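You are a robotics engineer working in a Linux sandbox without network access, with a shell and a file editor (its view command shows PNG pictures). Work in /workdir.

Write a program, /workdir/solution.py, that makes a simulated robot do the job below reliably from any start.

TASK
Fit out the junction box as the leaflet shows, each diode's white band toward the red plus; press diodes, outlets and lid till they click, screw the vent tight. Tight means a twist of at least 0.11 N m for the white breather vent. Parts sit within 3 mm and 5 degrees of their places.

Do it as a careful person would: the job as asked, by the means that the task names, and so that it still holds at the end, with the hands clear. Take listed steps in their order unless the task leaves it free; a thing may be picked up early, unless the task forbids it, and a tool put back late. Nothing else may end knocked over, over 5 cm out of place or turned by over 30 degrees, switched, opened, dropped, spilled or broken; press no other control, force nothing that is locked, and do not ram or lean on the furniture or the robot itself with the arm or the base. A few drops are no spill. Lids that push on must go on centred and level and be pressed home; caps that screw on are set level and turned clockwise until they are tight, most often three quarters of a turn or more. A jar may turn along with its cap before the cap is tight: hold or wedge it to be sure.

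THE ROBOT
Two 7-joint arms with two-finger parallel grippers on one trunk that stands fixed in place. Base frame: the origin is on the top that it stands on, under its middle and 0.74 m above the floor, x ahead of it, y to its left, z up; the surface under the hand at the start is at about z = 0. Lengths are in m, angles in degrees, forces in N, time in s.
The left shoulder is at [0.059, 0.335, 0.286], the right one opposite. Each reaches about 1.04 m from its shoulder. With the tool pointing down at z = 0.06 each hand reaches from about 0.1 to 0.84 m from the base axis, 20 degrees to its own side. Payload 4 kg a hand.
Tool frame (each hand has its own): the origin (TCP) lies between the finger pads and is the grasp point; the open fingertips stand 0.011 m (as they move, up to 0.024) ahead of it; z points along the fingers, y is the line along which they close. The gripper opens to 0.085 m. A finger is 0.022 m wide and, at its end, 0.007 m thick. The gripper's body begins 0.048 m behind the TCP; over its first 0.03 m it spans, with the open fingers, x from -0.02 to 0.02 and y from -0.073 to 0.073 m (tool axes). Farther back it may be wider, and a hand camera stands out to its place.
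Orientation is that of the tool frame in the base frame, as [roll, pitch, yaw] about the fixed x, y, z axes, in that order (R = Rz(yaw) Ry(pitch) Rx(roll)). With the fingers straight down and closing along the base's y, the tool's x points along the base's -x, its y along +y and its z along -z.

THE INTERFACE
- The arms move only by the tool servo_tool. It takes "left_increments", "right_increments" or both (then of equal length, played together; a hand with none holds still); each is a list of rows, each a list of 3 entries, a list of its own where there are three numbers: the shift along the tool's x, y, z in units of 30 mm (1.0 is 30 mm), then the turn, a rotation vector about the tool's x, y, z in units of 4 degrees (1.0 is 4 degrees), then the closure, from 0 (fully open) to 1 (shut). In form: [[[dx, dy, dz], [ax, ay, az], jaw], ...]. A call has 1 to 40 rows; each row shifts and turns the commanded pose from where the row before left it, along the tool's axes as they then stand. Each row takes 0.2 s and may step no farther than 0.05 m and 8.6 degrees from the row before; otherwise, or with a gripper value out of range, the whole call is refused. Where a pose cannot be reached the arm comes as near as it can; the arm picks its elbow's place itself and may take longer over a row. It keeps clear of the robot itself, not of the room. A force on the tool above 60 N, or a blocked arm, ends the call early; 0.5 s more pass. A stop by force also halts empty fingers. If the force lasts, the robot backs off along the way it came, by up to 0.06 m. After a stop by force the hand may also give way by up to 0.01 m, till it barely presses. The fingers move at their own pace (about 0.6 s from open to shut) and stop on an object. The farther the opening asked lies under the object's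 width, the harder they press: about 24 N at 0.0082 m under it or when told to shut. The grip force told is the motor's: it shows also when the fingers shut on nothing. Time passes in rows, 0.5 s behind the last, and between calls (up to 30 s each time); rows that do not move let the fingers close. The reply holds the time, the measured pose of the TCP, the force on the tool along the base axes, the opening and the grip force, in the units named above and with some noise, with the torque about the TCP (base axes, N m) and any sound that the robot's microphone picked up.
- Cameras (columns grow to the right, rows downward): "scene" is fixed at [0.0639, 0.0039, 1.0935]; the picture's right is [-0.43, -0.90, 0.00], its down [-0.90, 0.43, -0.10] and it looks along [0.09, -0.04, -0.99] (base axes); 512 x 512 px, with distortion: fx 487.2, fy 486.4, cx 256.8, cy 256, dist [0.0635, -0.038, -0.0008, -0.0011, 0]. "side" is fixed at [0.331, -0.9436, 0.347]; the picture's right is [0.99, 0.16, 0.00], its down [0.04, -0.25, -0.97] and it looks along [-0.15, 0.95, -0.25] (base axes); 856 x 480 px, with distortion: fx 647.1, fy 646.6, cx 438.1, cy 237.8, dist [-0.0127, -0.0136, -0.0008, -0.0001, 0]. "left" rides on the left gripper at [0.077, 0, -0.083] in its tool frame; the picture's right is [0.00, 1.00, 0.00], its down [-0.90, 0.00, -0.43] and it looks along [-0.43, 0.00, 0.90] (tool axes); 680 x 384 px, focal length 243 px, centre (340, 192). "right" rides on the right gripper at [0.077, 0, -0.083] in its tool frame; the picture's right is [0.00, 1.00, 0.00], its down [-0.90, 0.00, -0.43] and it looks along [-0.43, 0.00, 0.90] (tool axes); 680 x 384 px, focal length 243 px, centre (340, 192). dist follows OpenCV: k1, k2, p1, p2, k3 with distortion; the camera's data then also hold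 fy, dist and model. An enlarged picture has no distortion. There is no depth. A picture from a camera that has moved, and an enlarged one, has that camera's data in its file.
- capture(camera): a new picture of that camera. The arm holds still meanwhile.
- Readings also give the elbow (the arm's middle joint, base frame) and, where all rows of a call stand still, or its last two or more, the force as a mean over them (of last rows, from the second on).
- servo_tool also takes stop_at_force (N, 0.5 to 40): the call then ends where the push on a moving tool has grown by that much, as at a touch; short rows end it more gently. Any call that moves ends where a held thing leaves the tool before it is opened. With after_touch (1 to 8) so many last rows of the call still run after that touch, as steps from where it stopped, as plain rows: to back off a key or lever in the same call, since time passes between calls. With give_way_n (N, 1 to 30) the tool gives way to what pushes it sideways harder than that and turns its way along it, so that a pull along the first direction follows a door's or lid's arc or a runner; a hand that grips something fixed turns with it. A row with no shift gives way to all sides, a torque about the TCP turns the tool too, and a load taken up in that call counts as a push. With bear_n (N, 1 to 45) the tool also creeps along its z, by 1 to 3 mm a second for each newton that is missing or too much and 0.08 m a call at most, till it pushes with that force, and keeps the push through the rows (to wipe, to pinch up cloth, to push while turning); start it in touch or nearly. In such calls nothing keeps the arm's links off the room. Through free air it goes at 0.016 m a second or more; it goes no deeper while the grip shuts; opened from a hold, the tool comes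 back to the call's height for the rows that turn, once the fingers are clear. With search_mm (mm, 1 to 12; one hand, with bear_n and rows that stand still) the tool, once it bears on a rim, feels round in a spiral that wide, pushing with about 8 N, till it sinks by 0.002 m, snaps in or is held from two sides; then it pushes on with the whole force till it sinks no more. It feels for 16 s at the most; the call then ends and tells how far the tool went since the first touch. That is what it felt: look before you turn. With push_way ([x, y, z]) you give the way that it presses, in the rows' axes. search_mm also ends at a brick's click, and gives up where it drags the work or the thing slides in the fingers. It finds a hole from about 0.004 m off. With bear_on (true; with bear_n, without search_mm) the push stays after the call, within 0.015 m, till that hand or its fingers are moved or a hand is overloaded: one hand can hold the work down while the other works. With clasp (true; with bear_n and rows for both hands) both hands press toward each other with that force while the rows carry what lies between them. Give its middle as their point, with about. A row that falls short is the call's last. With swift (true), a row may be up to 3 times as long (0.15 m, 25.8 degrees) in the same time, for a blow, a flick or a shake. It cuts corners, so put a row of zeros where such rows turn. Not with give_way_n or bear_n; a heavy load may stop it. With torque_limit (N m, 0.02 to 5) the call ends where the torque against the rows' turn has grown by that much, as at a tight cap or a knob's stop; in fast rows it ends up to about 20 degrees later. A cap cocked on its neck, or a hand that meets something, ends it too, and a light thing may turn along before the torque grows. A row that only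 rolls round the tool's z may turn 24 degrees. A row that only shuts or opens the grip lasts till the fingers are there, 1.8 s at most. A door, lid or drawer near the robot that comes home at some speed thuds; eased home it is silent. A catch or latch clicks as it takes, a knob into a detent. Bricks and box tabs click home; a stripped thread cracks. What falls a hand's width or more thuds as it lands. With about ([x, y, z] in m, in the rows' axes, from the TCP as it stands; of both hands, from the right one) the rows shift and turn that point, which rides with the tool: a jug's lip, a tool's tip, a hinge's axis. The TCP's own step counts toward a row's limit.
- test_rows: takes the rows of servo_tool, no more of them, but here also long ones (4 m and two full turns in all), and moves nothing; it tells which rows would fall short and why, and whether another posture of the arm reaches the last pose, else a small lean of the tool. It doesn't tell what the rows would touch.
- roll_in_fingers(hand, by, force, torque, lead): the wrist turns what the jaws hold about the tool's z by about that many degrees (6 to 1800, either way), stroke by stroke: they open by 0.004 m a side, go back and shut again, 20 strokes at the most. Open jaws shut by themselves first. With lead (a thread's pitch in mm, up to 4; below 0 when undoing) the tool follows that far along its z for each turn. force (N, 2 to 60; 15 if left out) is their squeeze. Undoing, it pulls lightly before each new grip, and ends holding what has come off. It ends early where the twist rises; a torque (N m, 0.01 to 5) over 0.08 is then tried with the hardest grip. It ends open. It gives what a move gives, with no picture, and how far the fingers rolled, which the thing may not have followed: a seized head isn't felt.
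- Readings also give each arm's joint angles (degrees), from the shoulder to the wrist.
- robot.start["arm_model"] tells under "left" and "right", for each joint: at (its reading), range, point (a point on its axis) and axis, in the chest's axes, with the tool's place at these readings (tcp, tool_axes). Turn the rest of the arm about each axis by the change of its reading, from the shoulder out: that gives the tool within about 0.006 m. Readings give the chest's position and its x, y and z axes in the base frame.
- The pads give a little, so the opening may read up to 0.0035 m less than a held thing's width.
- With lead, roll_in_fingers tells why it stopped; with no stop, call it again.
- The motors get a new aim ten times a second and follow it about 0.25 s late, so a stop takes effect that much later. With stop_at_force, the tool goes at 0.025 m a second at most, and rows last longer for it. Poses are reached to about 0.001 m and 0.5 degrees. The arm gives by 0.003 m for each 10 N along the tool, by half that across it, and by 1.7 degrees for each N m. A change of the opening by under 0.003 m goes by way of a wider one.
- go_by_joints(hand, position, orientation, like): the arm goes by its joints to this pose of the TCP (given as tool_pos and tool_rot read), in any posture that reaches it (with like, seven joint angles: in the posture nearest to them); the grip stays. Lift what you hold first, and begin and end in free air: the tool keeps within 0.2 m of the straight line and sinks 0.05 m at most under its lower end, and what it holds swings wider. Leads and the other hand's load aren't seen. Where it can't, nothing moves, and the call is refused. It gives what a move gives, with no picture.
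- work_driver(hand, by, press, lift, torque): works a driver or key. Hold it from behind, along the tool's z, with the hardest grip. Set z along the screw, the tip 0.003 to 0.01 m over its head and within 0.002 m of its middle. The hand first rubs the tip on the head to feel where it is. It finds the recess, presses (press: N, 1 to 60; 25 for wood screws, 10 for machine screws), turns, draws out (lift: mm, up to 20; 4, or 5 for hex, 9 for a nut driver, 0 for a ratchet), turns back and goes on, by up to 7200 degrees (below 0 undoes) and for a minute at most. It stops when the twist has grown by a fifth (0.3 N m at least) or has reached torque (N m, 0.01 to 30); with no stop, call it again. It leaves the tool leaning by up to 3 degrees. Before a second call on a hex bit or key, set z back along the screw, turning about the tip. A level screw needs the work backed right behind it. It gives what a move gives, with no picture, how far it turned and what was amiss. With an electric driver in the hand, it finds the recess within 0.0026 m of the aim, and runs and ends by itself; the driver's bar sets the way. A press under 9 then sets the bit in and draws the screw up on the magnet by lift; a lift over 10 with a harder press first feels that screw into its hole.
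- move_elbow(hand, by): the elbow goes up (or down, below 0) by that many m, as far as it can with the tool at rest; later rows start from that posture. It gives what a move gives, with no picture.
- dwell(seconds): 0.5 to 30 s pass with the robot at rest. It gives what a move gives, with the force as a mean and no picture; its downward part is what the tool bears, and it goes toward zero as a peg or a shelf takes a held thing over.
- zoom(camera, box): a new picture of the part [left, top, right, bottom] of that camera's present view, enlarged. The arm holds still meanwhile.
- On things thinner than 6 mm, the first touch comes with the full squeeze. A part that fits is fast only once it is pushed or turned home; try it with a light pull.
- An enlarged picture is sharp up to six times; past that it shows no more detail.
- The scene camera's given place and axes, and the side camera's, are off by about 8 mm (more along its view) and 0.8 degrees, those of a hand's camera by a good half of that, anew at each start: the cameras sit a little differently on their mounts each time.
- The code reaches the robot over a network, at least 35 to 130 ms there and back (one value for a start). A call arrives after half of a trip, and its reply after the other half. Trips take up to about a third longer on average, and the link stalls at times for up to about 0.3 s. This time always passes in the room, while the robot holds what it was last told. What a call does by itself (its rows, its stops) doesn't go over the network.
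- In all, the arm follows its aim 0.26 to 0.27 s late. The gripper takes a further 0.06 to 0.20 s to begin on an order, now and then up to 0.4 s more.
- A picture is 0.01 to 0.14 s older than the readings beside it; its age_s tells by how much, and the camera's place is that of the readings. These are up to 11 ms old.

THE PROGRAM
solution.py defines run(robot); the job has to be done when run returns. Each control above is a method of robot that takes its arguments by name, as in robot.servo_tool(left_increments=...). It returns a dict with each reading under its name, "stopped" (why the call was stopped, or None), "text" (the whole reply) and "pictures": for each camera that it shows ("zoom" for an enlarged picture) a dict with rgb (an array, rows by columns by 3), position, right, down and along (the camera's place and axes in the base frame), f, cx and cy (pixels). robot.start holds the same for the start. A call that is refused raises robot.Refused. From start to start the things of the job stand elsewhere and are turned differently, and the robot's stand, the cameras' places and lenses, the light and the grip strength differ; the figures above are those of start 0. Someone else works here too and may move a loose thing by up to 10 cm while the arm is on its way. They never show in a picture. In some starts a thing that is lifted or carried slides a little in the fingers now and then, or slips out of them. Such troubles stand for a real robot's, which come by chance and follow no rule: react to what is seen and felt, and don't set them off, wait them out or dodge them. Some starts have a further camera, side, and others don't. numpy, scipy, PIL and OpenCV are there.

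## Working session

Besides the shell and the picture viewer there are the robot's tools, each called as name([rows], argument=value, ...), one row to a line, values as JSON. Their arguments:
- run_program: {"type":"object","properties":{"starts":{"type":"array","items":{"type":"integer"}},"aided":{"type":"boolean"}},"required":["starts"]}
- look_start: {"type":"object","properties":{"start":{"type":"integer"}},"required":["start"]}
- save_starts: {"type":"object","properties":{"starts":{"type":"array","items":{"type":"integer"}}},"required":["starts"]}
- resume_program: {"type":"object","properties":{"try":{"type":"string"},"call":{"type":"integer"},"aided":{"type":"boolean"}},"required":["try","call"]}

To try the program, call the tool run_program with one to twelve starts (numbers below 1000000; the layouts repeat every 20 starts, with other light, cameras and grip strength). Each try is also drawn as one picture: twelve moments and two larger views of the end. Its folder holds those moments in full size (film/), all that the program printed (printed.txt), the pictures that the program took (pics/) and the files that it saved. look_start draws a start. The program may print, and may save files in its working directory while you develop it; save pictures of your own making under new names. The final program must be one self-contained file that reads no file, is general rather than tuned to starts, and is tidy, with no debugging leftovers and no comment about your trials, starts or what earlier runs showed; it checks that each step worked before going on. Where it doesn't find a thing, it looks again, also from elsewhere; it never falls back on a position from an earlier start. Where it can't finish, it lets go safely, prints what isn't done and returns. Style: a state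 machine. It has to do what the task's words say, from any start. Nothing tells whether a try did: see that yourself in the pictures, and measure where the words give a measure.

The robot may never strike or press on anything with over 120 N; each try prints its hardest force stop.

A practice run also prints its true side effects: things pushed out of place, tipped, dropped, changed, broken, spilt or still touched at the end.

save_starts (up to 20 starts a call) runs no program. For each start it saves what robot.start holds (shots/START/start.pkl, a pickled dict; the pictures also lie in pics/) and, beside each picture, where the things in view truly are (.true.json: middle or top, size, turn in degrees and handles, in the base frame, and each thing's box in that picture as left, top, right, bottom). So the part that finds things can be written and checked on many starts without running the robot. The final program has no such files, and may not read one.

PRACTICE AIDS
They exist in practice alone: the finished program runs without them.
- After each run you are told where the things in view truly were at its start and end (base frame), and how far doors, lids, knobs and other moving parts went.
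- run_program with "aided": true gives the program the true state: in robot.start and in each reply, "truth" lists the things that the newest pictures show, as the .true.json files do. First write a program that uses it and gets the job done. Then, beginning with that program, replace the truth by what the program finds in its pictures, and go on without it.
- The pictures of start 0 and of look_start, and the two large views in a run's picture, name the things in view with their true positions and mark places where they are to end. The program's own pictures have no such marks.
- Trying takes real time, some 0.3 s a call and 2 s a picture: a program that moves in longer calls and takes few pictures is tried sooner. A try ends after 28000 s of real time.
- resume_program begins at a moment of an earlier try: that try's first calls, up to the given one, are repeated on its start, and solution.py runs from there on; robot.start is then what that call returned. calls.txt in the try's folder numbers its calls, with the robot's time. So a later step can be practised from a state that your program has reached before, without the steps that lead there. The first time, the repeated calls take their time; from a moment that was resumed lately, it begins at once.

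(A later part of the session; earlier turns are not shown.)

```bash
cd /workdir && cat src/30_vision.py src/35_find.py src/37_stray.py
```

```text
# ---------------------------------------------------------------- pictures

class Picture:
    """An undistorted picture and its camera.

    mount corrects the camera's given pose; screens are shapes, with their poses, that are in the way."""

    def __init__(self, data, mount, screens=()):
        self.rgb = np.asarray(data["rgb"], np.float32)
        self.given = frame(1000 * np.asarray(data["position"]))
        self.given[:3, :3] = Rotation.from_matrix(
            np.column_stack([data["right"], data["down"], data["along"]])).as_matrix()
        self.focal = data["f"]
        self.centre = np.array([data["cx"], data["cy"]]) - 0.5
        self.tones = cv2.GaussianBlur(np.sqrt(self.rgb + 10), (0, 0), 0.8)
        self.mount, self.screens = mount, list(screens)

    @property
    def camera(self):
        return self.given @ self.mount

    @property
    def eye(self):
        return self.camera[:3, 3]

    def project(self, points):
        local = apply(inverse(self.camera), points)
        return local[..., :2] / np.maximum(local[..., 2:], 1) * self.focal + self.centre

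    def ray(self, pixels):
        """Directions in the camera's own axes."""
        flat = (np.asarray(pixels) - self.centre) / self.focal
        return np.concatenate([flat, np.ones_like(flat[..., :1])], axis=-1)

    def contains(self, pixels, border=0):
        size = np.array(self.rgb.shape[1::-1]) - 1
        return np.all((pixels >= border) & (pixels <= size - border), axis=-1)

    def shows(self, points):
        seen = self.contains(self.project(points), 4)
        for shape, pose in self.screens:
            back = inverse(pose)
            seen &= ~shape.hides(apply(back, self.eye), apply(back, points))
        return seen


def sample(image, pixels):
    return cv2.remap(image, pixels.astype(np.float32), None, cv2.INTER_LINEAR,
                     borderMode=cv2.BORDER_REPLICATE)


def match_edges(picture, shape, pose, reach):
    """Pairs the shape's visible edge points with picture edges up to reach away.

    Gives the points, for each the normal of the plane through the eye and the edge that
    was found (camera axes), and a weight that is zero where there is no edge."""
    points, tangents, weights = shape.outline(apply(inverse(pose), picture.eye))
    world = apply(pose, points)
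    keep = picture.shows(world)
    points, tangents, weights, world = points[keep], tangents[keep], weights[keep], world[keep]
    if not len(points):
        return points, points, weights
    pixels = picture.project(world)
    along = unit(picture.project(apply(pose, points + 0.1 * tangents)) - pixels)
    across = along[:, ::-1] * (1, -1)
    span = max(2.0, reach * picture.focal / np.linalg.norm(world - picture.eye, axis=1).mean())
    steps = np.arange(-round(2 * span) - 3, round(2 * span) + 4) / 2
    line = pixels[:, None] + steps[:, None] * across[:, None]
    profile = sum(sample(picture.tones, line + k * along[:, None]) for k in (-1.5, 0, 1.5)) / 3
    slope = np.linalg.norm(profile[:, 4:] - profile[:, :-4], axis=-1)
    before, middle, after, steps = slope[:, :-2], slope[:, 1:-1], slope[:, 2:], steps[3:-3]
    merit = np.sqrt(middle) * (middle >= before) * (middle > after) * np.exp(-(steps / span) ** 2)
    best = np.arange(len(points)), merit.argmax(axis=1)
    before, middle, after = before[best], middle[best], after[best]
    fine = np.clip((after - before) / np.maximum(2 * middle - before - after, 1e-6) / 4, -0.5, 0.5)
    found = pixels + (steps[best[1]] + fine)[:, None] * across
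    planes = unit(np.cross(picture.ray(found), picture.ray(found + along)))
    return points, planes, weights * np.clip((middle - 0.25) / 0.8, 0, 1) * (merit[best] > 0)


def misfit(camera, pose, match):
    """How far each matched edge point lies beside its line of sight."""
    return dot(apply(inverse(camera) @ pose, match[0]), match[1])


def strain(camera, pose, match, tolerance):
    """Misfits for least squares; those well beyond the tolerance count for little."""
    off = misfit(camera, pose, match)
    return off / 0.1 * np.sqrt(12 * match[2] / (len(off) + 20) / (1 + (off / tolerance) ** 2))


def agreement(picture, shape, pose):
    """The share of the shape's visible edges that the picture confirms."""
    points, _, weights = shape.outline(apply(inverse(pose), picture.eye))
    match = match_edges(picture, shape, pose, 1.0)
    pixel = np.linalg.norm(pose[:3, 3] - picture.eye) / picture.focal
    close = np.abs(misfit(picture.camera, pose, match)) < 0.35 + 0.5 * pixel
    return match[2][close].sum() / (weights[picture.shows(apply(pose, points))].sum() + 5)


def fit(pictures, shape, pose, slack, reach=3.0, axes=None):
    """The pose that lays the shape's edges on those in the pictures.

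    slack is how far it may be off: three shifts and three turns, in the axes given or level ones."""
    axes = frame(pose[:3, 3]) if axes is None else axes
    local = inverse(axes) @ pose

    def moved(step):
        return axes @ frame(*np.split(step * slack, 2)) @ local

    def residuals(step, matches, tolerance):
        return np.concatenate([step] + [strain(p.camera, moved(step), m, tolerance) for p, m in zip(pictures, matches)])

    step = np.zeros(6)
    for span in np.geomspace(reach, 0.6, 5):
        matches = [match_edges(picture, shape, moved(step), span) for picture in pictures]
        step = least_squares(residuals, step, args=(matches, span / 2), max_nfev=8).x
    return moved(step)


def fit_mount(pictures, shape, poses):
    """Corrects the pictures' common mount till they all see a level shape in one place; gives its pose.

    poses are where each picture by itself has the shape."""
    middle = np.mean([pose[:3, 3] for pose in poses], axis=0) * (1, 1, 0)
    first = frame(middle, (0, 0, heading_of(poses[0])))

    def unpack(step):
        return frame(step[:3], step[3:6]), first @ frame((*step[6:8], 0), (0, 0, step[8]))

    def residuals(step, matches, tolerance):
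        mount, pose = unpack(step)
        return np.concatenate([step[:3] / 5, step[3:6] / 0.5]
                              + [strain(p.given @ mount, pose, m, tolerance) for p, m in zip(pictures, matches)])

    step = np.zeros(9)
    for tolerance in (30, 0.5, 0.3, 0.25):
        matches = [match_edges(picture, shape, pose, 0.8) for picture, pose in zip(pictures, poses)]
        step = least_squares(residuals, step, args=(matches, tolerance), max_nfev=15).x
        pictures[0].mount[:], pose = unpack(step)
        poses = [pose] * len(pictures)
    return pose
# ---------------------------------------------------------------- finding things

# Ranges of lightness, warmth and greenness, as logarithms relative to the bench's own colour.
COLOURS = {"bench": ((-0.8, 0.4), (-0.05, 0.06), (-0.025, 0.025)),
           "black": ((-3.0, -0.65), (0.08, 0.35), (-0.06, 0.04)),
           "hole": ((-3.0, -0.8), (0.0, 2.0), (-0.1, 0.5)),
           "nest": ((-0.9, -0.2), (0.1, 0.22), (-0.03, 0.03)),
           "grey": ((-0.4, 0.08), (0.14, 0.28), (-0.03, 0.03)),
           "white": ((-0.1, 1.0), (0.19, 0.42), (-0.03, 0.03)),
           "ivory": ((-0.9, 1.0), (0.18, 0.45), (-0.03, 0.05)),
           "brass": ((-0.8, 0.8), (0.33, 1.3), (0.08, 0.28)),
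           "copper": ((-0.8, 0.5), (0.8, 1.35), (-0.08, 0.06)),
           "red": ((-2.0, 0.1), (0.8, 1.9), (-0.8, -0.25)),
           "blue": ((-1.8, 0.0), (-1.3, -0.3), (-0.18, 0.0))}
COLOUR_MARGIN = np.array([0.25, 0.06, 0.04])
ON_BENCH = np.array([3, 3, 0.2, 1, 1, 6])


def shades(rgb):
    red, green, blue = np.moveaxis(np.log(rgb + 8), -1, 0)
    return np.stack([(red + green + blue) / 3, red - blue, green - (red + blue) / 2], axis=-1)


def square(centre, half, cell):
    """A level grid of points, half cells to each side of the centre."""
    steps = cell * np.arange(-half, half + 1)
    return centre + np.stack(np.meshgrid(steps, steps, 0), axis=-1)[:, :, 0]


def bench_shade(picture, centre):
    """The bluest of the light colours that are common around the centre."""
    pixels = picture.project(square(centre, 40, 4))
    tints = shades(sample(picture.rgb, pixels))[picture.contains(pixels)]
    if not len(tints):
        return np.zeros(3)
    light = tints[tints[:, 0] > np.percentile(tints[:, 0], 90) - 0.6]
    return np.median(light[light[:, 1] < np.percentile(light[:, 1], 15) + 0.06], axis=0)


class Patch:
    """A square of a picture, laid flat at the height of its centre, as maps of how well each colour fits."""

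    def __init__(self, picture, centre, radius, cell):
        self.picture, self.centre, self.cell = picture, np.asarray(centre, float), cell
        self.half = round(radius / cell)
        self.points = square(self.centre, self.half, cell)
        pixels = picture.project(self.points)
        self.seen = picture.contains(pixels)
        blur = 0.3 * cell * picture.focal / np.linalg.norm(self.centre - picture.eye)
        tints = shades(sample(cv2.GaussianBlur(picture.rgb, (0, 0), blur), pixels)) - bench_shade(picture, self.centre)
        self.maps = {}
        for colour, ranges in COLOURS.items():
            excess = (tints - np.clip(tints, *np.transpose(ranges))) / COLOUR_MARGIN
            self.maps[colour] = (np.exp(-np.minimum(dot(excess, excess), 20)) * self.seen).astype(np.float32)

    def paint(self, shape, pose, half):
        """Masks of the colours that the shape shows, half cells to each side of the centre."""
        eye, canvas = self.picture.eye, np.full((2 * half + 1,) * 2, -1, np.int32)
        corners = [apply(pose, prism.corners) for prism in shape.prisms]
        order = sorted(range(len(corners)), key=lambda i: (round(corners[i][:, 2].max(), 2),
                                                           -np.linalg.norm(corners[i].mean(axis=0) - eye)))
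        for i in order:
            flat = eye + (corners[i] - eye) * (self.centre[2] - eye[2]) / (corners[i][:, 2:] - eye[2])
            cells = np.round(8 * ((flat - self.centre)[:, :2] / self.cell + half)).astype(np.int32)
            cv2.fillConvexPoly(canvas, cv2.convexHull(cells), i, shift=3)
        names = np.array([prism.colour for prism in shape.prisms] + ["bench"])
        return {str(colour): (names == colour)[canvas] for colour in np.unique(names)}

    def likeness(self, shape, pose, half):
        """For each cell, how well the shape and the bench around it fit when shifted there from the centre."""
        shares, says = {}, []
        for colour, mask in self.paint(shape, pose, half).items():
            depth = cv2.distanceTransform(mask.astype(np.uint8), cv2.DIST_L2, 3)
            kernel = np.clip(depth - 0.8, 0, 1) * (colour != "bench" or depth < 5)
            if colour in COLOURS and kernel.any():
                shares[colour] = np.abs(cv2.filter2D(self.maps[colour], -1, kernel / kernel.sum()))
                says.append(min(1.0, kernel.sum() * self.cell ** 2 / 40))
        mean = np.average(np.sqrt(list(shares.values())), axis=0, weights=says) ** 2
        return mean * np.minimum(1, 0.4 + shares["bench"])


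def ranked(sightings):
    return sorted(sightings, key=lambda sighting: -sighting[0])


def spot(patch, kind, up, radius):
    """Where, by its colours, the thing may lie within radius of the centre: (likeness, pose), the best first."""
    period, size = kind.period if up[2] else 360, kind.radius / patch.cell
    poses = [frame(patch.centre * (1, 1, 0), heading * Z) @ kind.resting(up)
             for heading in np.linspace(0, period, int(period * size / 160) + 1, endpoint=False)]
    likeness = np.array([patch.likeness(kind.shape, pose, round(1.2 * size) + 6) for pose in poses])
    best, which, shifts = likeness.max(axis=0), likeness.argmax(axis=0), patch.points - patch.centre
    peaks = (best == ndimage.maximum_filter(best, round(2 * size))) & (best > 0.45)
    peaks &= np.abs(shifts).max(axis=-1) <= radius
    return ranked((best[i], frame(shifts[i]) @ poses[which[i]]) for i in zip(*np.nonzero(peaks)))


def locate(pictures, kind, ups, centre, radius):
    """Spots the thing in the first picture and fits its edges in all: (merit, pose), the best first."""
    cell = min(3.0, max(kind.radius / 18, radius / 110))
    patch = Patch(pictures[0], (centre[0], centre[1], 12), radius + kind.radius + 10, cell)
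    sightings = []
    for up in ups:
        for likeness, pose in spot(patch, kind, up, radius)[:5]:
            pose = fit(pictures, kind.shape, pose, ON_BENCH, 1.5 + 1.5 * cell)
            sightings.append((likeness * np.mean([agreement(p, kind.shape, pose) for p in pictures]), pose))
    return ranked(sightings)


def fit_at_any_depth(picture, shape, pose):
    """Fits a shape whose distance from the camera is only roughly known."""
    sight = unit(pose[:3, 3] - picture.eye)
    fits = [fit([picture], shape, frame(depth * sight) @ pose, np.array([3, 3, 3, 0.3, 0.3, 2]), 3)
            for depth in (-14, -7, 0, 7, 14)]
    return max(fits, key=lambda fitted: agreement(picture, shape, fitted))
# ---------------------------------------------------------------- finding a thing that lies anyhow

KIN = {"ivory": "white", "grey": "white", "nest": "black", "hole": "black"}
ANYHOW = np.array([4, 4, 4, 12, 12, 12])


def skin(shape, dice):
    """Points spread over a shape's surface, their normals and their colours."""
    points = dice.uniform(shape.corners.min(axis=0) - 1, shape.corners.max(axis=0) + 1, (20000, 3))
    points = points[np.abs(shape.distance(points) - 0.3) < 0.3][:300]
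    prisms = [min(shape.prisms, key=lambda prism: prism.distance(point)) for point in points]
    rows = [(point, prism.normals[np.argmax(prism.normals @ point - prism.offsets)], prism.colour)
            for point, prism in zip(points, prisms) if prism.colour in COLOURS]
    return [np.array(column) for column in zip(*rows)]


class Evidence:
    """What the colours in one picture, beyond those of its known screens, say about a thing's pose."""

    def __init__(self, picture, kind, centre, radius):
        self.patch = patch = Patch(picture, (centre[0], centre[1], 20), radius, max(0.7, radius / 130))
        self.points, self.normals, colours = skin(kind.shape, np.random.default_rng(0))
        names, self.layers, counts = np.unique(colours, return_inverse=True, return_counts=True)
        self.weights = counts[self.layers] ** -0.5 / np.sqrt(counts).sum()
        eye = picture.eye
        nearest = np.full(patch.seen.shape, eye[2] / (eye[2] - patch.centre[2]))
        expected = np.full(patch.seen.shape, "bench", "U8")
        for shape, pose in picture.screens:
            for prism in shape.prisms:
                entry = prism.entry(apply(inverse(pose), eye), (patch.points - eye) @ pose[:3, :3])
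                expected[entry < nearest] = KIN.get(prism.colour, prism.colour)
                nearest = np.minimum(entry, nearest)
        self.ground = np.where(patch.seen, eye[2] + nearest * (patch.centre[2] - eye[2]), np.inf)
        self.matches = np.array([patch.maps[name] for name in names])
        usual = [np.maximum(ndimage.binary_dilation(expected == KIN.get(name, name), iterations=2),
                            1.5 * ndimage.uniform_filter(patch.maps[name], round(4 * kind.radius / patch.cell)))
                 for name in names]
        self.gains = self.matches * (2 - np.minimum(usual, 1)) - 1

    def _read(self, table, poses):
        """The table's values under the surface points, how squarely each is seen, and which are hidden."""
        patch, eye, turns = self.patch, self.patch.picture.eye, poses[:, :3, :3].transpose(0, 2, 1)
        rays = self.points @ turns + poses[:, None, :3, 3] - eye
        flat = eye[:2] + rays[..., :2] * (patch.centre[2] - eye[2]) / rays[..., 2:] - patch.centre[:2]
        cells = np.clip(np.round(flat / patch.cell).astype(int) + patch.half, 0, 2 * patch.half)
        rows, columns = cells[..., 1], cells[..., 0]
        facing = self.weights * np.maximum(0, -dot(self.normals @ turns, unit(rays)))
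        return table[self.layers, rows, columns], facing, eye[2] + rays[..., 2] < self.ground[rows, columns] - 1

    def gain(self, poses):
        """How much each pose explains, less what it contradicts."""
        gains, facing, hidden = self._read(self.gains, poses)
        return dot(np.where(hidden, -0.3, gains), facing)

    def likeness(self, pose):
        matches, facing, hidden = self._read(self.matches, pose[None])
        return np.average(np.where(hidden, 0.3, matches), weights=facing)

    def clues(self, count, radius, dice):
        """Random points on the lines of sight to where the thing's colours stand out."""
        patch, eye = self.patch, self.patch.picture.eye
        odds = np.maximum(self.gains, 0) ** 2 * (np.abs(patch.points - patch.centre).max(axis=-1) < radius)
        odds = (odds / (odds.sum(axis=(1, 2), keepdims=True) + 20)).sum(axis=0).ravel() + 1e-12
        rays = dice.choice(patch.points.reshape(-1, 3), count, p=odds / odds.sum()) - eye
        return eye + rays * (dice.uniform(4, 62, (count, 1)) - eye[2]) / rays[:, 2:]


def rummage(pictures, kind, centre, radius):
    """Seeks the thing at any height and tilt, first by its colours and then by its edges: (merit, pose), the best first."""
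    dice = np.random.default_rng(0)
    views = [Evidence(picture, kind, centre, radius + kind.radius + 15) for picture in pictures]

    def poses_of(states):
        poses = np.tile(np.eye(4), (len(states), 1, 1))
        poses[:, :3, :3], poses[:, :3, 3] = Rotation.from_quat(states[:, 3:]).as_matrix(), states[:, :3]
        return poses @ frame(-kind.middle)

    def gain(poses):
        return np.mean([view.gain(poses) for view in views], axis=0)

    states = np.c_[views[0].clues(6000, radius, dice), unit(dice.normal(size=(6000, 4)))]
    for scale, count in zip(np.geomspace(1, 0.08, 28), np.geomspace(400, 50, 28).astype(int)):
        states = states[np.argsort(-gain(poses_of(states)))[:count]]
        jolts = dice.normal(size=(count, 12, 7)) * np.linspace(0, scale, 12)[:, None]
        tries = states[:, None] + jolts * np.repeat((0.2 * kind.radius + 3, 0.3), (3, 4))
        states = tries[np.arange(count), gain(poses_of(tries.reshape(-1, 7))).reshape(count, -1).argmax(axis=1)]
    guesses, sightings = [], []
    for merit, guess in ranked(zip(gain(poses_of(states)), poses_of(states))):
        if merit > 0.01 and len(guesses) < 14 and not any(alike(guess, other, 3, 12) for other in guesses):
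            guesses.append(guess)
            pose = fit(pictures, kind.shape, fit(pictures, kind.shape, guess, ANYHOW, 2 + kind.radius / 16), ANYHOW, 1.5)
            sightings.append((np.mean([view.likeness(pose) * agreement(picture, kind.shape, pose)
                                       for view, picture in zip(views, pictures)]), pose))
    return ranked(sighting for sighting in sightings if gain(sighting[1][None])[0] > 0)
```

```bash
cd /workdir && cat src/40_arm.py src/50_bench.py src/60_grip.py
```

```text
# ---------------------------------------------------------------- the arms

UPPER_ARM, FOREARM, WRIST_TO_TCP = 421.0, 314.0, 310.0
WIDEST = 85.0
CRUISE = 100.0               # TCP height at which an empty hand clears everything on the bench
DOWN = frame(turn=(0, 180, 0))
HAND_BODY = [box("black", 40, 130, (-100, -55)), box("black", (-55, 40), 80, (-300, -82)),
             box("black", (40, 100), 34, (-170, -84))]


class Setback(Exception):
    """A step did not work out."""


def fingertip(opening):
    """How far the fingertips stand ahead of the TCP."""
    return float(np.interp(opening, (0, 14, 22, 42, 64, 75, 85), (23.9, 24.2, 24.0, 22.1, 18.0, 14.8, 10.8)))


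def fingers(opening):
    tip, half = fingertip(opening), opening / 2
    links = ((22, 7, (tip - 38, tip)), (16, 13, (tip - 38, tip - 6.5)), (30, 16, (-60, tip - 37)),
             (30, 34, (-60, tip - 43)))
    return [box("black", width, (side * half, side * (half + thickness)), span)
            for width, thickness, span in links for side in BOTH]


def hand_pose(at, heading, lean=0.0):
    """Fingers down; at heading zero they close along y and the camera is on the robot's side."""
    return frame(at, (0, 0, heading)) @ DOWN @ frame(turn=(0, lean, 0))


def raised(pose, by):
    return frame((0, 0, by)) @ pose


def between(start, end, stride, swing):
    """Evenly spaced poses after start up to end."""
    shift, turn = end[:3, 3] - start[:3, 3], turn_of(inverse(start) @ end)
    count = int(max(np.linalg.norm(shift) / stride, np.linalg.norm(turn) / swing)) + 1
    return [frame(shift * k / count) @ start @ frame(turn=turn * k / count) for k in range(1, count + 1)]


def pushed_out(pose, point, centre, radius):
    """The pose shifted level so that the point is at least radius from the centre."""
    away = point[:2] - centre[:2]
    return frame((*(unit(away) * max(0.0, radius - np.linalg.norm(away))), 0)) @ pose


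class Arm:
    """One arm with its gripper and its camera."""

    def __init__(self, robot, name):
        self.robot, self.name, self.reading = robot, name, robot.start
        self.sign = 1 if name == "right" else -1
        joints = 1000 * (np.array(robot.start["arm_model"][name]["point"]) + robot.start["chest position"])
        self.shoulder = np.r_[joints[0, :2], joints[1, 2]]
        self.closure, self.heard = 0.0, ""
        self.mount = np.eye(4)
        self.lens = Picture(robot.start["pictures"][name], self.mount)
        self.lens.given = inverse(self.pose) @ self.lens.given

    def read(self, what):
        return np.array(self.reading[f"{self.name}_{what}"], float)

    @property
    def pose(self):
        turn = Rotation.from_euler("xyz", self.read("tool_rot"), degrees=True)
        return frame(1000 * self.read("tool_pos"), turn.as_rotvec(degrees=True))

    @property
    def opening(self):
        return 1000 * float(self.read("gripper_width"))

    @property
    def spin(self):
        return self.sign * self.read("joint angles")[6]

    @property
    def twisted(self):
        joints = self.read("joint angles")
        return joints[1] < -15 or abs(joints[2]) > 85 or joints[5] < 0

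    @property
    def heard_click(self):
        return "snap" in self.heard or "click" in self.heard

    def bearing(self, point):
        return np.degrees(np.arctan2(point[1] - self.shoulder[1], point[0] - self.shoulder[0]))

    def posture(self, pose):
        """Joint angles with the elbow up, or None where the pose is out of easy reach."""
        wrist = apply(pose, (0, 0, -WRIST_TO_TCP))
        line = wrist - self.shoulder
        span = np.linalg.norm(line)
        other_arm = self.shoulder[:2] * (1, -1) + (50, 0)
        if not 262 < span < 705 or min(np.linalg.norm(p[:2] - other_arm) for p in (wrist, pose[:3, 3])) < 170:
            return None
        at_wrist = np.degrees(np.arccos((FOREARM ** 2 + span ** 2 - UPPER_ARM ** 2) / (2 * FOREARM * span)))
        at_shoulder = np.degrees(np.arccos((UPPER_ARM ** 2 + span ** 2 - FOREARM ** 2) / (2 * UPPER_ARM * span)))
        slope, bearing = np.degrees(np.arccos(line[2] / span)), self.bearing(wrist)
        forearm = frame(turn=(0, 0, bearing)) @ frame(turn=(0, slope + at_wrist, 0))
        hand = forearm[:3, :3].T @ pose[:3, :3]
        twist, bend, spin = np.degrees([np.arctan2(hand[1, 2], hand[0, 2]), np.arccos(np.clip(hand[2, 2], -1, 1)),
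                                        np.arctan2(hand[2, 1], hand[2, 0])])
        least_bend = np.degrees(np.arccos(pose[:3, 2] @ line / span)) - at_wrist
        if abs(bearing) > 125 or abs(twist) > 85 or least_bend < 8 or bend > 108 or abs(spin) > 168:
            return None
        return np.array([self.sign * bearing, slope - at_shoulder, 0, at_wrist + at_shoulder,
                         -self.sign * twist, bend, self.sign * spin])

    def rows(self, poses):
        steps = [inverse(a) @ b for a, b in zip([self.pose] + poses, poses)]
        return [[(step[:3, 3] / 30).tolist(), (turn_of(step) / 4).tolist(), self.closure] for step in steps]

    def rest(self, count):
        return [[[0, 0, 0], [0, 0, 0], self.closure]] * count

    def play(self, rows, **options):
        """Runs rows; tells whether they all ran."""
        for first in range(0, len(rows), 40):
            self.reading = self.robot.servo_tool(**{f"{self.name}_increments": rows[first:first + 40]}, **options)
            self.heard += "".join(re.findall(r"heard:.*", self.reading["text"]))
            if self.reading["stopped"]:
                return False
        return True

    def can_follow(self, poses):
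        sparse = poses[::-(len(poses) // 40 + 1)][::-1]
        return "fall short" not in self.robot.test_rows(**{f"{self.name}_increments": self.rows(sparse)})["text"]

    def glide(self, goal, stride=20.0, **options):
        """A straight move, stride a row."""
        return self.play(self.rows(between(self.pose, goal, stride, 6)) + self.rest(1), **options)

    def feel(self, goal, stride):
        """A slow straight move that ends at a touch; tells whether it got there untouched."""
        return self.glide(goal, stride, stop_at_force=4)

    def bear(self, force, rows, **options):
        """Pushes straight down."""
        self.play(self.rest(rows), bear_n=force, push_way=(-self.pose[2, :3]).tolist(), **options)

    def rise(self, by):
        """Goes straight up, taking back first what the arm gave under a push."""
        self.glide(raised(self.pose, by + 0.45 * max(0.0, self.read("ft_force")[2] - 1)), 10)

    def _heading(self, pose, joints):
        """The pose's heading, with whole turns counted as the wrist's joints have them."""
        upright = Rotation.align_vectors([-Z], [pose[:3, 2]])[0].apply(pose[:3, 1])
        heading = np.degrees(np.arctan2(-upright[0], upright[1]))
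        near = self.bearing(pose[:3, 3]) + 180 + self.sign * joints[6]
        return heading + 360 * round((near - heading) / 360)

    def _clear_of_trunk(self, pose):
        pose = pushed_out(pose, apply(pose, (0, 0, -WRIST_TO_TCP)), self.shoulder, 290)
        for post in (np.zeros(3), self.shoulder * (1, -1, 1)):
            pose = pushed_out(pose, pose[:3, 3], post, 175)
        return pose

    def route(self, goal, joints, height):
        """Up, over with the fingers straight down, and down, turning the way that the last joint has room for."""
        ends = [raised(pose, max(0.0, height - pose[2, 3])) for pose in (self.pose, goal)]
        first, last = (np.r_[pose[:3, 3], self._heading(pose, spin)]
                       for pose, spin in zip(ends, (self.read("joint angles"), joints)))
        count = int(max(np.linalg.norm((last - first)[:3]) / 36, abs(last[3] - first[3]) / 8)) + 2
        sweep = [self._clear_of_trunk(hand_pose(state[:3], state[3])) for state in np.linspace(first, last, count)]
        poses = [self.pose]
        for corner in [ends[0], *sweep, ends[1], goal]:
            if not np.allclose(corner, poses[-1], atol=1e-4):
                poses += between(poses[-1], corner, 45, 8.4)
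        return poses[1:] or poses

    def travel(self, goal, height, room):
        """Goes to the goal, at least that high and higher where room(pose) runs short on the way."""
        joints = self.posture(goal)
        if joints is None:
            raise Setback("a pose is out of reach")
        for straighten in (self.twisted, True):
            if straighten:
                self._straighten()
            wanted = min(20, room(self.pose) - 1, room(goal) - 1)
            for level in np.linspace(height, 330, 7):
                poses = self.route(goal, joints, level)
                if min(map(room, poses)) >= wanted:
                    break
            if self.can_follow(poses):
                if not self.play(self.rows(poses) + self.rest(2)):
                    raise Setback(self.reading["stopped"])
                return
        raise Setback("the arm finds no way to a pose")

    def _straighten(self):
        """Takes up the elbow-up posture again, high over the bench."""
        above = self._clear_of_trunk(raised(self.pose, max(0.0, 180 - self.pose[2, 3])))
        self.glide(raised(self.pose, above[2, 3] - self.pose[2, 3]), 40)
        self.glide(above, 40)
        self.reading = self.robot.move_elbow(hand=self.name, by=0.3)
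        joints = self.posture(self.pose)
        if self.twisted and joints is not None:
            self.reading = self.robot.go_by_joints(hand=self.name, position=self.read("tool_pos").tolist(),
                                                   orientation=self.read("tool_rot").tolist(), like=joints.tolist())

    @property
    def berth(self):
        """A pose out on the arm's own side, clear of the other arm and of the scene camera's view."""
        place = np.r_[self.shoulder[:2] + (130, -self.sign * 320), 230]
        return hand_pose(place, self.bearing(place) + 180 + np.clip(self.spin, -110, 110))

    def open_to(self, opening):
        self.closure = float(np.clip(1 - opening / WIDEST, 0, 1))
        self.play(self.rest(2))

    def look(self, point, radius, screens=()):
        """A picture, enlarged so as to show just what lies within radius of the point."""
        self.lens.mount = self.mount
        local = apply(inverse(self.pose), point)
        size = np.array(self.lens.rgb.shape[1::-1])
        depth = max(apply(inverse(self.lens.camera), local)[2], 1)
        half = size * np.clip(self.lens.focal * radius / depth / size[1], 1 / 12, 0.45)
        middle = np.clip(self.lens.project(local), half, size - half)
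        window = np.r_[middle - half, middle + half].round().astype(int).tolist()
        picture = Picture(self.robot.zoom(camera=self.name, box=window)["pictures"]["zoom"], self.mount,
                          [(Shape(fingers(self.opening), 50), self.pose), *screens])
        picture.given = self.pose @ self.lens.given
        return picture
# ---------------------------------------------------------------- the bench and what stands on it

DISTRICTS = [(x, y) for y in (0, -350, 350) for x in (125, 465)]
DISTRICT_RADIUS = 180
MAST = [rod("grey", (0, 0), 110, (0, 50)), rod("grey", (0, 0), 90, (0, 900)), box("grey", (0, 75), 70, (75, 115))]


def overview(robot, mount):
    """The scene camera's whole view, pieced together from enlarged pictures."""
    whole = dict(robot.start["pictures"]["scene"])
    size = np.array(np.shape(whole["rgb"])[1::-1])
    whole.update({key: 3 * whole[key] for key in ("f", "cx", "cy")}, rgb=np.zeros((*3 * size[::-1], 3), np.uint8))
    for corner in itertools.product((0, 0.325, 0.65), repeat=2):
        window = np.r_[size * corner, size * corner + 0.35 * size].round().astype(int).tolist()
        tile = robot.zoom(camera="scene", box=window)["pictures"]["zoom"]
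        scale = whole["f"] / tile["f"]
        shift = [whole[key] - 0.5 - scale * (tile[key] - 0.5) for key in ("cx", "cy")]
        cv2.warpAffine(np.asarray(tile["rgb"], np.uint8), np.c_[scale * np.eye(2), shift], (3 * size).tolist(),
                       whole["rgb"], borderMode=cv2.BORDER_TRANSPARENT)
    return Picture(whole, mount)


def comb(picture, kind, ups):
    """Sightings of the thing all over the bench, one to a place, the best first."""
    distinct = []
    for merit, pose in ranked(s for centre in DISTRICTS for s in locate([picture], kind, ups, centre, DISTRICT_RADIUS)):
        if merit > 0.25 and all(np.linalg.norm(apply(pose - other, kind.middle)) > 20 for other in distinct):
            distinct.append(pose)
    return distinct


class Chart:
    """A quantity over the cells of a patch."""

    def __init__(self, patch, values):
        self.patch, self.values = patch, values

    def at(self, points):
        cells = (points - self.patch.centre) / self.patch.cell + self.patch.half
        return ndimage.map_coordinates(self.values, [cells[..., 1], cells[..., 0]], order=1, mode="nearest")


def gaps(patch, free):
    """A chart of how far it is to the nearest cell that is not free; below zero within those."""
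    return Chart(patch, patch.cell * (ndimage.distance_transform_edt(free) - ndimage.distance_transform_edt(~free)))


class Bench:
    """Where the bench is bare, and where big things such as the leaflets rise from it."""

    def __init__(self, picture, housing):
        patch = Patch(picture, housing[:3, 3], 700, 3)
        bare = patch.maps["bench"] > 0.3
        regions = ndimage.label(ndimage.binary_opening(bare))[0]
        self.gaps = gaps(patch, (regions > 0) & (np.bincount(regions.ravel())[regions] > 800))
        big = ndimage.distance_transform_edt(self.gaps.values > -90) * patch.cell < 92
        self.heights = Chart(patch, -1.5 * self.gaps.values * big * (patch.points[..., 0] > housing[0, 3]))

    def room(self, points):
        """How far points are from the big things."""
        heights = self.heights.at(points)
        return np.where(heights > 1, 0.55 * (points[:, 2] - heights), np.inf)


def clutter_around(pictures, centre, known):
    """Gaps to whatever covers the bench near the centre, other than the known shapes."""
    free = False
    for picture in pictures:
        patch = Patch(picture, (centre[0], centre[1], 4), 70, 0.7)
        covered = np.any([~patch.paint(shape, pose, patch.half)["bench"] for shape, pose in known], axis=0)
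        free = free | (patch.maps["bench"] > 0.1) | ndimage.binary_dilation(covered, iterations=3)
    return gaps(patch, ~ndimage.binary_opening(~free, iterations=3))
# ---------------------------------------------------------------- ways to hold a part

@dataclass
class Grip:
    """A way to hold a part, and what for."""
    pose: np.ndarray         # the tool in the part's frame
    width: float
    opening: float
    cost: float
    next_up: object = None   # the part's axis that points up when it is set down; None if it goes to its seat


def grip_pose(kind, span, ups, lean, flip, rise, slide):
    """The tool astride the span, as deep as the fingertips can go whichever of the ups points up."""
    pose = np.eye(4)
    pose[:3, :3] = np.column_stack([np.cross(ups[0], flip * span.axis), flip * span.axis, -ups[0]])
    tip = span.centre + slide * pose[:3, 0]
    pose = pose @ frame(turn=lean * Y)
    tip += 7 * pose[:3, 2]
    for up in ups:
        floor = kind.shelf if len(ups) == 1 and up[2] > 0 else (kind.shape.corners @ up).min() + 1.5
        tip += up * max(0.0, floor + 11 * abs(pose[:3, 0] @ up) - tip @ up)
    pose[:3, 3] = tip + rise * ups[0] - fingertip(span.width) * pose[:3, 2]
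    return pose


def uses(kind, span, up):
    """Yields what a span serves for while that axis is up: the next axis up, the hand's lean, its flip, a cost."""
    for flip in BOTH:
        for lean in (0, 12, -12, 24, -24, 34, -34):
            if up[2] > 0 and span.fits_in:
                yield None, lean, flip, abs(lean)
            yield up, lean, flip, 50 + abs(lean) / 2
        for lean in (-40, 50):
            next_up = np.round(np.cross(flip * span.axis, up) * np.sign(lean), 6)
            if next_up[2] > up[2] and any(np.allclose(next_up, steady) for steady in kind.ups):
                yield next_up, lean, flip, 0


def grips(kind, up):
    """All ways to take a part that lies with that axis up, the best first."""
    ways = []
    for span in kind.spans:
        if abs(span.axis @ up) > 0.01:
            continue
        for next_up, lean, flip, cost in uses(kind, span, up):
            ups = [up] if next_up is None or next_up is up else [up, next_up]
            for rise, slide, gap in itertools.product((0, 2.5, 5), (0, 5, -5, 10, -10), (6, 3)):
                if kind is VENT and next_up is None and (lean or slide):
                    continue     # the vent is screwed in about the tool's own axis
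                ways.append(Grip(grip_pose(kind, span, ups, lean, flip, rise, slide), span.width,
                                 min(WIDEST, span.width + 2 * gap),
                                 cost + rise ** 2 + 0.4 * slide ** 2 + 6 - gap, next_up))
    return sorted(ways, key=lambda grip: grip.cost)


@lru_cache(maxsize=None)
def hand_points(opening):
    hand = Shape(fingers(opening) + HAND_BODY, 4.0)
    return np.vstack([hand.points, hand.corners])


def closes_freely(kind, grip):
    """Whether the fingers meet the part at the span's ends and nowhere else."""
    return kind.shape.distance(apply(grip.pose, hand_points(grip.width + 3))).min() > 0.9


def squeeze(room):
    """What it costs to work with so little room."""
    return 10 * max(0.0, 3.5 - room) ** 2
```

```bash
cd /workdir && cat dev/build.sh dev/ed.py dev/trace.py dev/watch.py dev/tr.sh dev/show2.py dev/t8.py dev/mkres.py dev/e6.py; ls runs
```

```text
#!/bin/bash
# usage: build.sh [extra dev files...]
cd /workdir
python3 - "$@" <<'P'
import sys,glob
parts=[open(f).read().strip('\n') for f in sorted(glob.glob('src/*.py'))]
core='\n\n\n'.join(parts)+'\n'
open('dev/core.py','w').write(core)
open('solution.py','w').write(core+''.join('\n\n'+open(f).read() for f in sys.argv[1:]))
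P
def sub(f,a,b,n=1):
    f='/workdir/src/'+f if '/' not in f else f
    s=open(f).read(); assert s.count(a)>=1,(f,a); open(f,'w').write(s.replace(a,b) if n==0 else s.replace(a,b,n))
def block(f,a,b,new):
    f='/workdir/src/'+f if '/' not in f else f
    s=open(f).read(); i=s.index(a); j=s.index(b,i) if b else len(s); open(f,'w').write(s[:i]+new+s[j:])
import pickle as _pk, time as _tm
class Tap:
    """dev only: logs calls and keeps pictures"""
    def __init__(s, robot, verbose=True):
        s._r = robot; s.start = robot.start; s.Refused = robot.Refused; s.log = []; s.tag = ''; s.n = 0; s.t0 = _tm.time(); s.v = verbose; s.truth = robot.start.get('truth'); s.last = robot.start; s.lines = []
    def say(s, *a):
        s.lines.append(' '.join(str(np.round(x, 2).tolist()) if isinstance(x, (np.ndarray, np.floating, float)) else str(x) for x in a))
    def __getattr__(s, name):
        f = getattr(s._r, name)
        def g(**kw):
            r = f(**kw); s.n += 1
            s.truth = r.get('truth', s.truth)
            for k, v in r['pictures'].items():
                d = dict(v); d['rgb'] = cv2.imencode('.jpg', np.asarray(v['rgb'])[:, :, ::-1], [cv2.IMWRITE_JPEG_QUALITY, 97, cv2.IMWRITE_JPEG_SAMPLING_FACTOR, 0x111111])[1]
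                d.update(tag=s.tag, cam=kw.get('camera'), n=s.n, truth=r.get('truth'), read={a: b for a, b in s.last.items() if a.startswith(('left_', 'right_'))}); s.log.append(d)
            if 'time' in r:
                s.last = r
                h = kw.get('hand') or ('left' if 'left_increments' in kw else 'right')
                txt = ' | '.join(l for l in r['text'].split('\n') if (l.split(':')[0] not in s.start or l.startswith('stopped')) and not l.startswith(('right joints', 'left joints', 'stops so far')))
                opt = {k: v for k, v in kw.items() if 'incr' not in k and k not in ('hand', 'position', 'orientation', 'like')}
                s.say(' #%d' % s.n, r['time'], '' if name == 'servo_tool' else name, h[0], opt or '', (np.array(r[h+'_tool_pos'])*1000).round(1), 'F', r[h+'_ft_force'], 'M', r[h+'_moment'], 'w', round(r[h+'_gripper_width']*1000, 1), r[h+'_gripper_force'], txt.replace("the force on the tool changed by as much as was asked; the commanded pose now lies on the row's line, as far along as the tool got", 'TOUCH'))
            elif name == 'test_rows' and 'short' in r['text']: s.say(' #%d' % s.n, r['text'], s.last['left_joint angles'], s.last['right_joint angles'])
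            return r
        return g
    def save(s):
        _pk.dump(s.log, open('log.pkl', 'wb')); open('trace.txt', 'w').write('\n'.join(s.lines)+'\n'); print('real %.0f s' % (_tm.time()-s.t0))
_fit, _locate = fit, locate
def _err(a, b): d = inverse(b) @ a; return np.r_[d[:3, 3], turn_of(d)]
_KINDS = (HOUSING, BLOCK, DIODE, RED_OUTLET, BLUE_OUTLET, LID, VENT)
RESUME = None
def watched(robot, cls=None):
    global fit, locate
    R = Tap(robot); depth = [0]
    def fit(pictures, shape, pose, *a, **k):
        q = _fit(pictures, shape, pose, *a, **k)
        if not depth[0] and R.tag != 'calibrate':
            name = ([k.name for k in _KINDS if k.shape is shape]+['other'])[0]
            R.log[-1].setdefault('fits', []).append((name, q)); R.log[-1]['camera'] = pictures[-1].camera
            R.say('   fit', name, _err(q, pose), agreement(pictures[-1], shape, q))
        return q
    def locate(pictures, kind, *a, **k):
        depth[0] += 1; r = _locate(pictures, kind, *a, **k); depth[0] -= 1
        if len(pictures) > 1:
            R.say('   locate', kind.name, [(round(float(m), 2), p[:3, 3].round(1).tolist(), p[2, :3].round(2).tolist()) for m, p in r[:2]])
            for d, p in zip(R.log[-len(pictures):], pictures):
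                d['camera'] = p.camera; d['place'] = a[1]
                if r: d.setdefault('fits', []).append((kind.name, r[0][1]))
        return r
    job = (cls or Job)(R); R.snaps = {}
    def wrap(name):
        f = getattr(job, name)
        def g():
            R.tag = name; R.say('==', name.upper(), job.kind.name if job.steps else '', 'call', R.n, 'cpu %.0f' % _tm.process_time())
            R.snaps[R.n] = _pk.loads(_pk.dumps(dict(state=name, done=len(job.fitted), seats=[s for _, s in job.fitted], arm=job.arm.name, grip=job.grip and vars(job.grip),
                arms=[(a.mount, a.lens.given, a.closure) for a in job.arms], **{k: getattr(job, k) for k in ('housing', 'held', 'seat', 'part', 'last_seen', 'scene_mount')})))
            try: return f()
            except (Setback, R.Refused) as e: R.say('!! SETBACK', e); raise
            finally:
                if name == 'pick' and job.grip: R.say('   grip', job.arm.name, job.grip.width, job.grip.opening, job.grip.cost, job.grip.next_up)
        setattr(job, name, g)
    for s in State:
        if s is not State.DONE: wrap(s.name.lower())
    off = job.off_seat; last = [0]
    def off_seat():
        o = off()
        if last[0] != R.n: R.say('   off', _err(o, np.eye(4))); last[0] = R.n
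        return o
    job.off_seat = off_seat
    return R, job
def run(robot):
    R, job = watched(robot)
    try: job.run()
    finally: R.save(); _pk.dump(R.snaps, open('snaps.pkl', 'wb'))
#!/bin/bash
# compact trace: only lines with contact, stop texts, and notes
grep -vE "^ #[0-9]+ [0-9.]+  [lr] (\{'stop_at_force': [0-9.]+\})? \[.*w [0-9.]+ [0-9.]+ $" "$1/trace.txt" | sed -E "s/ M \[[^]]*\]//; s/(left|right)_mean force: \[[^]]*\]( \| )?//g; s/, .push_way.: \[[^]]*\]//; s/\{'//g; s/'//g; s/, / /g; s/\(right hand\)|\(left hand\)//; s/stop_at_force/saf/" | cut -c1-${2:-210}
import sys
from show import *
ims=[];lab=[]
for a in sys.argv[1:]:
    run,ns=a.split(':'); L=pickle.load(open(f'../runs/{run}/log.pkl','rb'))
    for n in ns.split(','):
        d=min((d for d in L if d['cam']!='scene'),key=lambda d:abs(d['n']-int(n))); d=dict(d); d['rgb']=cv2.imdecode(d['rgb'],1)[:,:,::-1].copy()
        ims.append(cv2.resize(shown(d),None,fx=.83,fy=.83,interpolation=cv2.INTER_AREA)); lab.append(f"{run.split('start')[1]}:{d['n']} {d['tag']}")
mosaic(ims,4,'../view/a.png',labels=lab)
from show import *
import time
def ctx(run,n):
    S=pickle.load(open(f'../runs/{run}/snaps.pkl','rb')); s=S[max(k for k in S if k<n)]
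    known=[(C.HOUSING.shape,s['housing'])]+[(k.shape,s['housing']@q) for (k,_),q in zip(C.STEPS,s['seats'])]
    return s,known
_L={}
def pics(run,ns):
    if run not in _L: _L[run]={d['n']:d for d in pickle.load(open(f'../runs/{run}/log.pkl','rb'))}
    s,known=ctx(run,ns[0]); P=[]
    for n in ns:
        d=dict(_L[run][n]); d['rgb']=cv2.imdecode(d['rgb'],1)[:,:,::-1].copy(); p=pic(d)
        m,g,_=s['arms'][d['cam']=='right']; p.mount=m; p.given=toolpose(d)@g; p.screens+=known; P.append(p)
    return P,s,d
if __name__=='__main__':
    ims=[]
    for run,ns,kind,c,r in [('015_start9',(971,974),C.RED_OUTLET,(328,-30),95),('015_start9',(971,974),C.DIODE,(328,-30),95),('015_start9',(971,974),C.BLOCK,(328,-30),95),('015_start9',(971,974),C.VENT,(420,-60),95),('015_start18',(227,230),C.DIODE,(295,-205),40),('015_start18',(191,194),C.DIODE,(515,86),40)]:
        P,s,d=pics(run,ns); t=time.time(); S=C.rummage(P,kind,c,r)
        print(kind.name,'%.1fs'%(time.time()-t),[(round(m,2),apply(q,kind.middle).round().tolist(),q[2,:3].round(2).tolist()) for m,q in S[:3]])
        if S: ims+=[cv2.resize(draw(p,[(kind.shape,S[0][1])])[:,110:570],None,fx=.83,fy=.83,interpolation=cv2.INTER_AREA) for p in P]
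    mosaic(ims,4,'../view/a.png')
"""usage: mkres.py RUN CALL -> dev/res.py holding the job state at that call"""
import sys,pickle,zlib,base64,itertools,numpy as np,cv2
import core as C
run,call=sys.argv[1],int(sys.argv[2])
S=pickle.load(open(f'../runs/{run}/snaps.pkl','rb')); k=max(n for n in S if n<=call); s=S[k]; print('state',k,s['state'],s['done'])
L=[d for d in pickle.load(open(f'../runs/{sys.argv[3] if len(sys.argv)>3 else run}/log.pkl','rb')) if d['cam']=='scene'][:9]
for d in L: d['rgb']=cv2.imdecode(d['rgb'],1)[:,:,::-1].copy()
w=dict(L[4]); sc=179/512; w.update(f=L[4]['f']*sc,cx=166+L[4]['cx']*sc,cy=166+L[4]['cy']*sc,rgb=np.zeros((512,512,3)))
class R:
    start={'pictures':{'scene':w}}; it=iter(L)
    def zoom(self,**k): return {'pictures':{'zoom':next(self.it)}}
p=C.overview(R(),np.eye(4))
s['scene']=dict(jpg=cv2.imencode('.jpg',p.rgb.astype(np.uint8),[cv2.IMWRITE_JPEG_QUALITY,80,cv2.IMWRITE_JPEG_SAMPLING_FACTOR,0x111111])[1].tobytes(),f=p.focal,cx=p.centre[0]+.5,cy=p.centre[1]+.5,**{k:list(map(float,w[k])) for k in('position','right','down','along')})
blob=base64.b85encode(zlib.compress(pickle.dumps(s)))
open('res.py','w').write('_BLOB = %r\n'%blob+'''
def resumed(robot, cls=None):
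    import zlib, base64
    s = _pk.loads(zlib.decompress(base64.b85decode(_BLOB)))
    st = dict(robot.start); st['pictures'] = dict(st.get('pictures') or {})
    for c in ('left', 'right', 'scene'): st['pictures'][c] = robot.capture(camera=c)['pictures'][c]
    if 'left_tool_pos' not in st: st.update({k: v for k, v in robot.dwell(seconds=0.5).items() if k != 'pictures'})
    class P:
        start = st
        def __getattr__(self, n): return getattr(robot, n)
    R, job = watched(P(), cls)
    for a, (m, g, c) in zip(job.arms, s['arms']): a.mount[:] = m; a.lens.given = g; a.closure = c; a.shoulder = np.array([59., -335*a.sign, 286])
    job.arm = job.arms[s['arm'] == 'right']
    for k in ('housing', 'held', 'seat', 'part', 'last_seen', 'scene_mount'): setattr(job, k, s[k])
    job.grip = s['grip'] and Grip(**s['grip'])
    for seat in s['seats']: job.fitted.append((job.steps.pop(0)[0].shape, seat))
    job.scene = Picture(dict(s['scene'], rgb=cv2.imdecode(np.frombuffer(s['scene']['jpg'], np.uint8), 1)), job.scene_mount)
    job.bench = Bench(job.scene, job.housing)
    first = State[s['state'].upper()]; job.survey = lambda: first
    return R, job
def run(robot):
    R, job = resumed(robot)
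    try: job.run()
    finally: R.save(); _pk.dump(R.snaps, open('snaps.pkl', 'wb'))
''')
print(len(blob))
class J(Job):
    n = 0
    def let_go(self):
        R = self.robot; arm = self.arm; p = arm.pose @ self.held
        def tell(w):
            arm.look(apply(p, self.kind.middle), 30)
            R.say('   TRUTH', w, [(t['centre'], t['tilt'], t['foot_top_z']) for t in R.truth if 'bypass' in t['name'] and np.linalg.norm(np.array(t['centre'])*1000-p[:3, 3]) < 40], 'belief', p[:3, 3], p[2, :3]*57.3, 'F', arm.read('ft_force'))
        tell('held'); arm.open_to(self.grip.width + 8); tell('open'); self.held = None; arm.rise(25); tell('up')
    def carry(self):
        self.n += 1
        if self.n > 3: return State.DONE
        self.arm.glide(self.arm.pose @ frame(turn=(25, 0, 0))); self.arm.open_to(50); self.held = None; self.arm.rise(30); self.setbacks = 0
        return State.FIND
def run(robot):
    R, job = resumed(robot, J)
    try: job.run()
    finally: R.save()
003_start0
004_start0
005_start0
006_start0
007_start0
008_start0
009_start0
010_start21
010_start26
010_start29
011_start16
011_start18
011_start4
011_start5
012_start10
013_start3
013_start30
014_start12
014_start3
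015_start0
015_start1
015_start16
015_start18
015_start2
015_start4
015_start5
015_start7
015_start8
015_start9
016_start0
017_start0
018_start18
```

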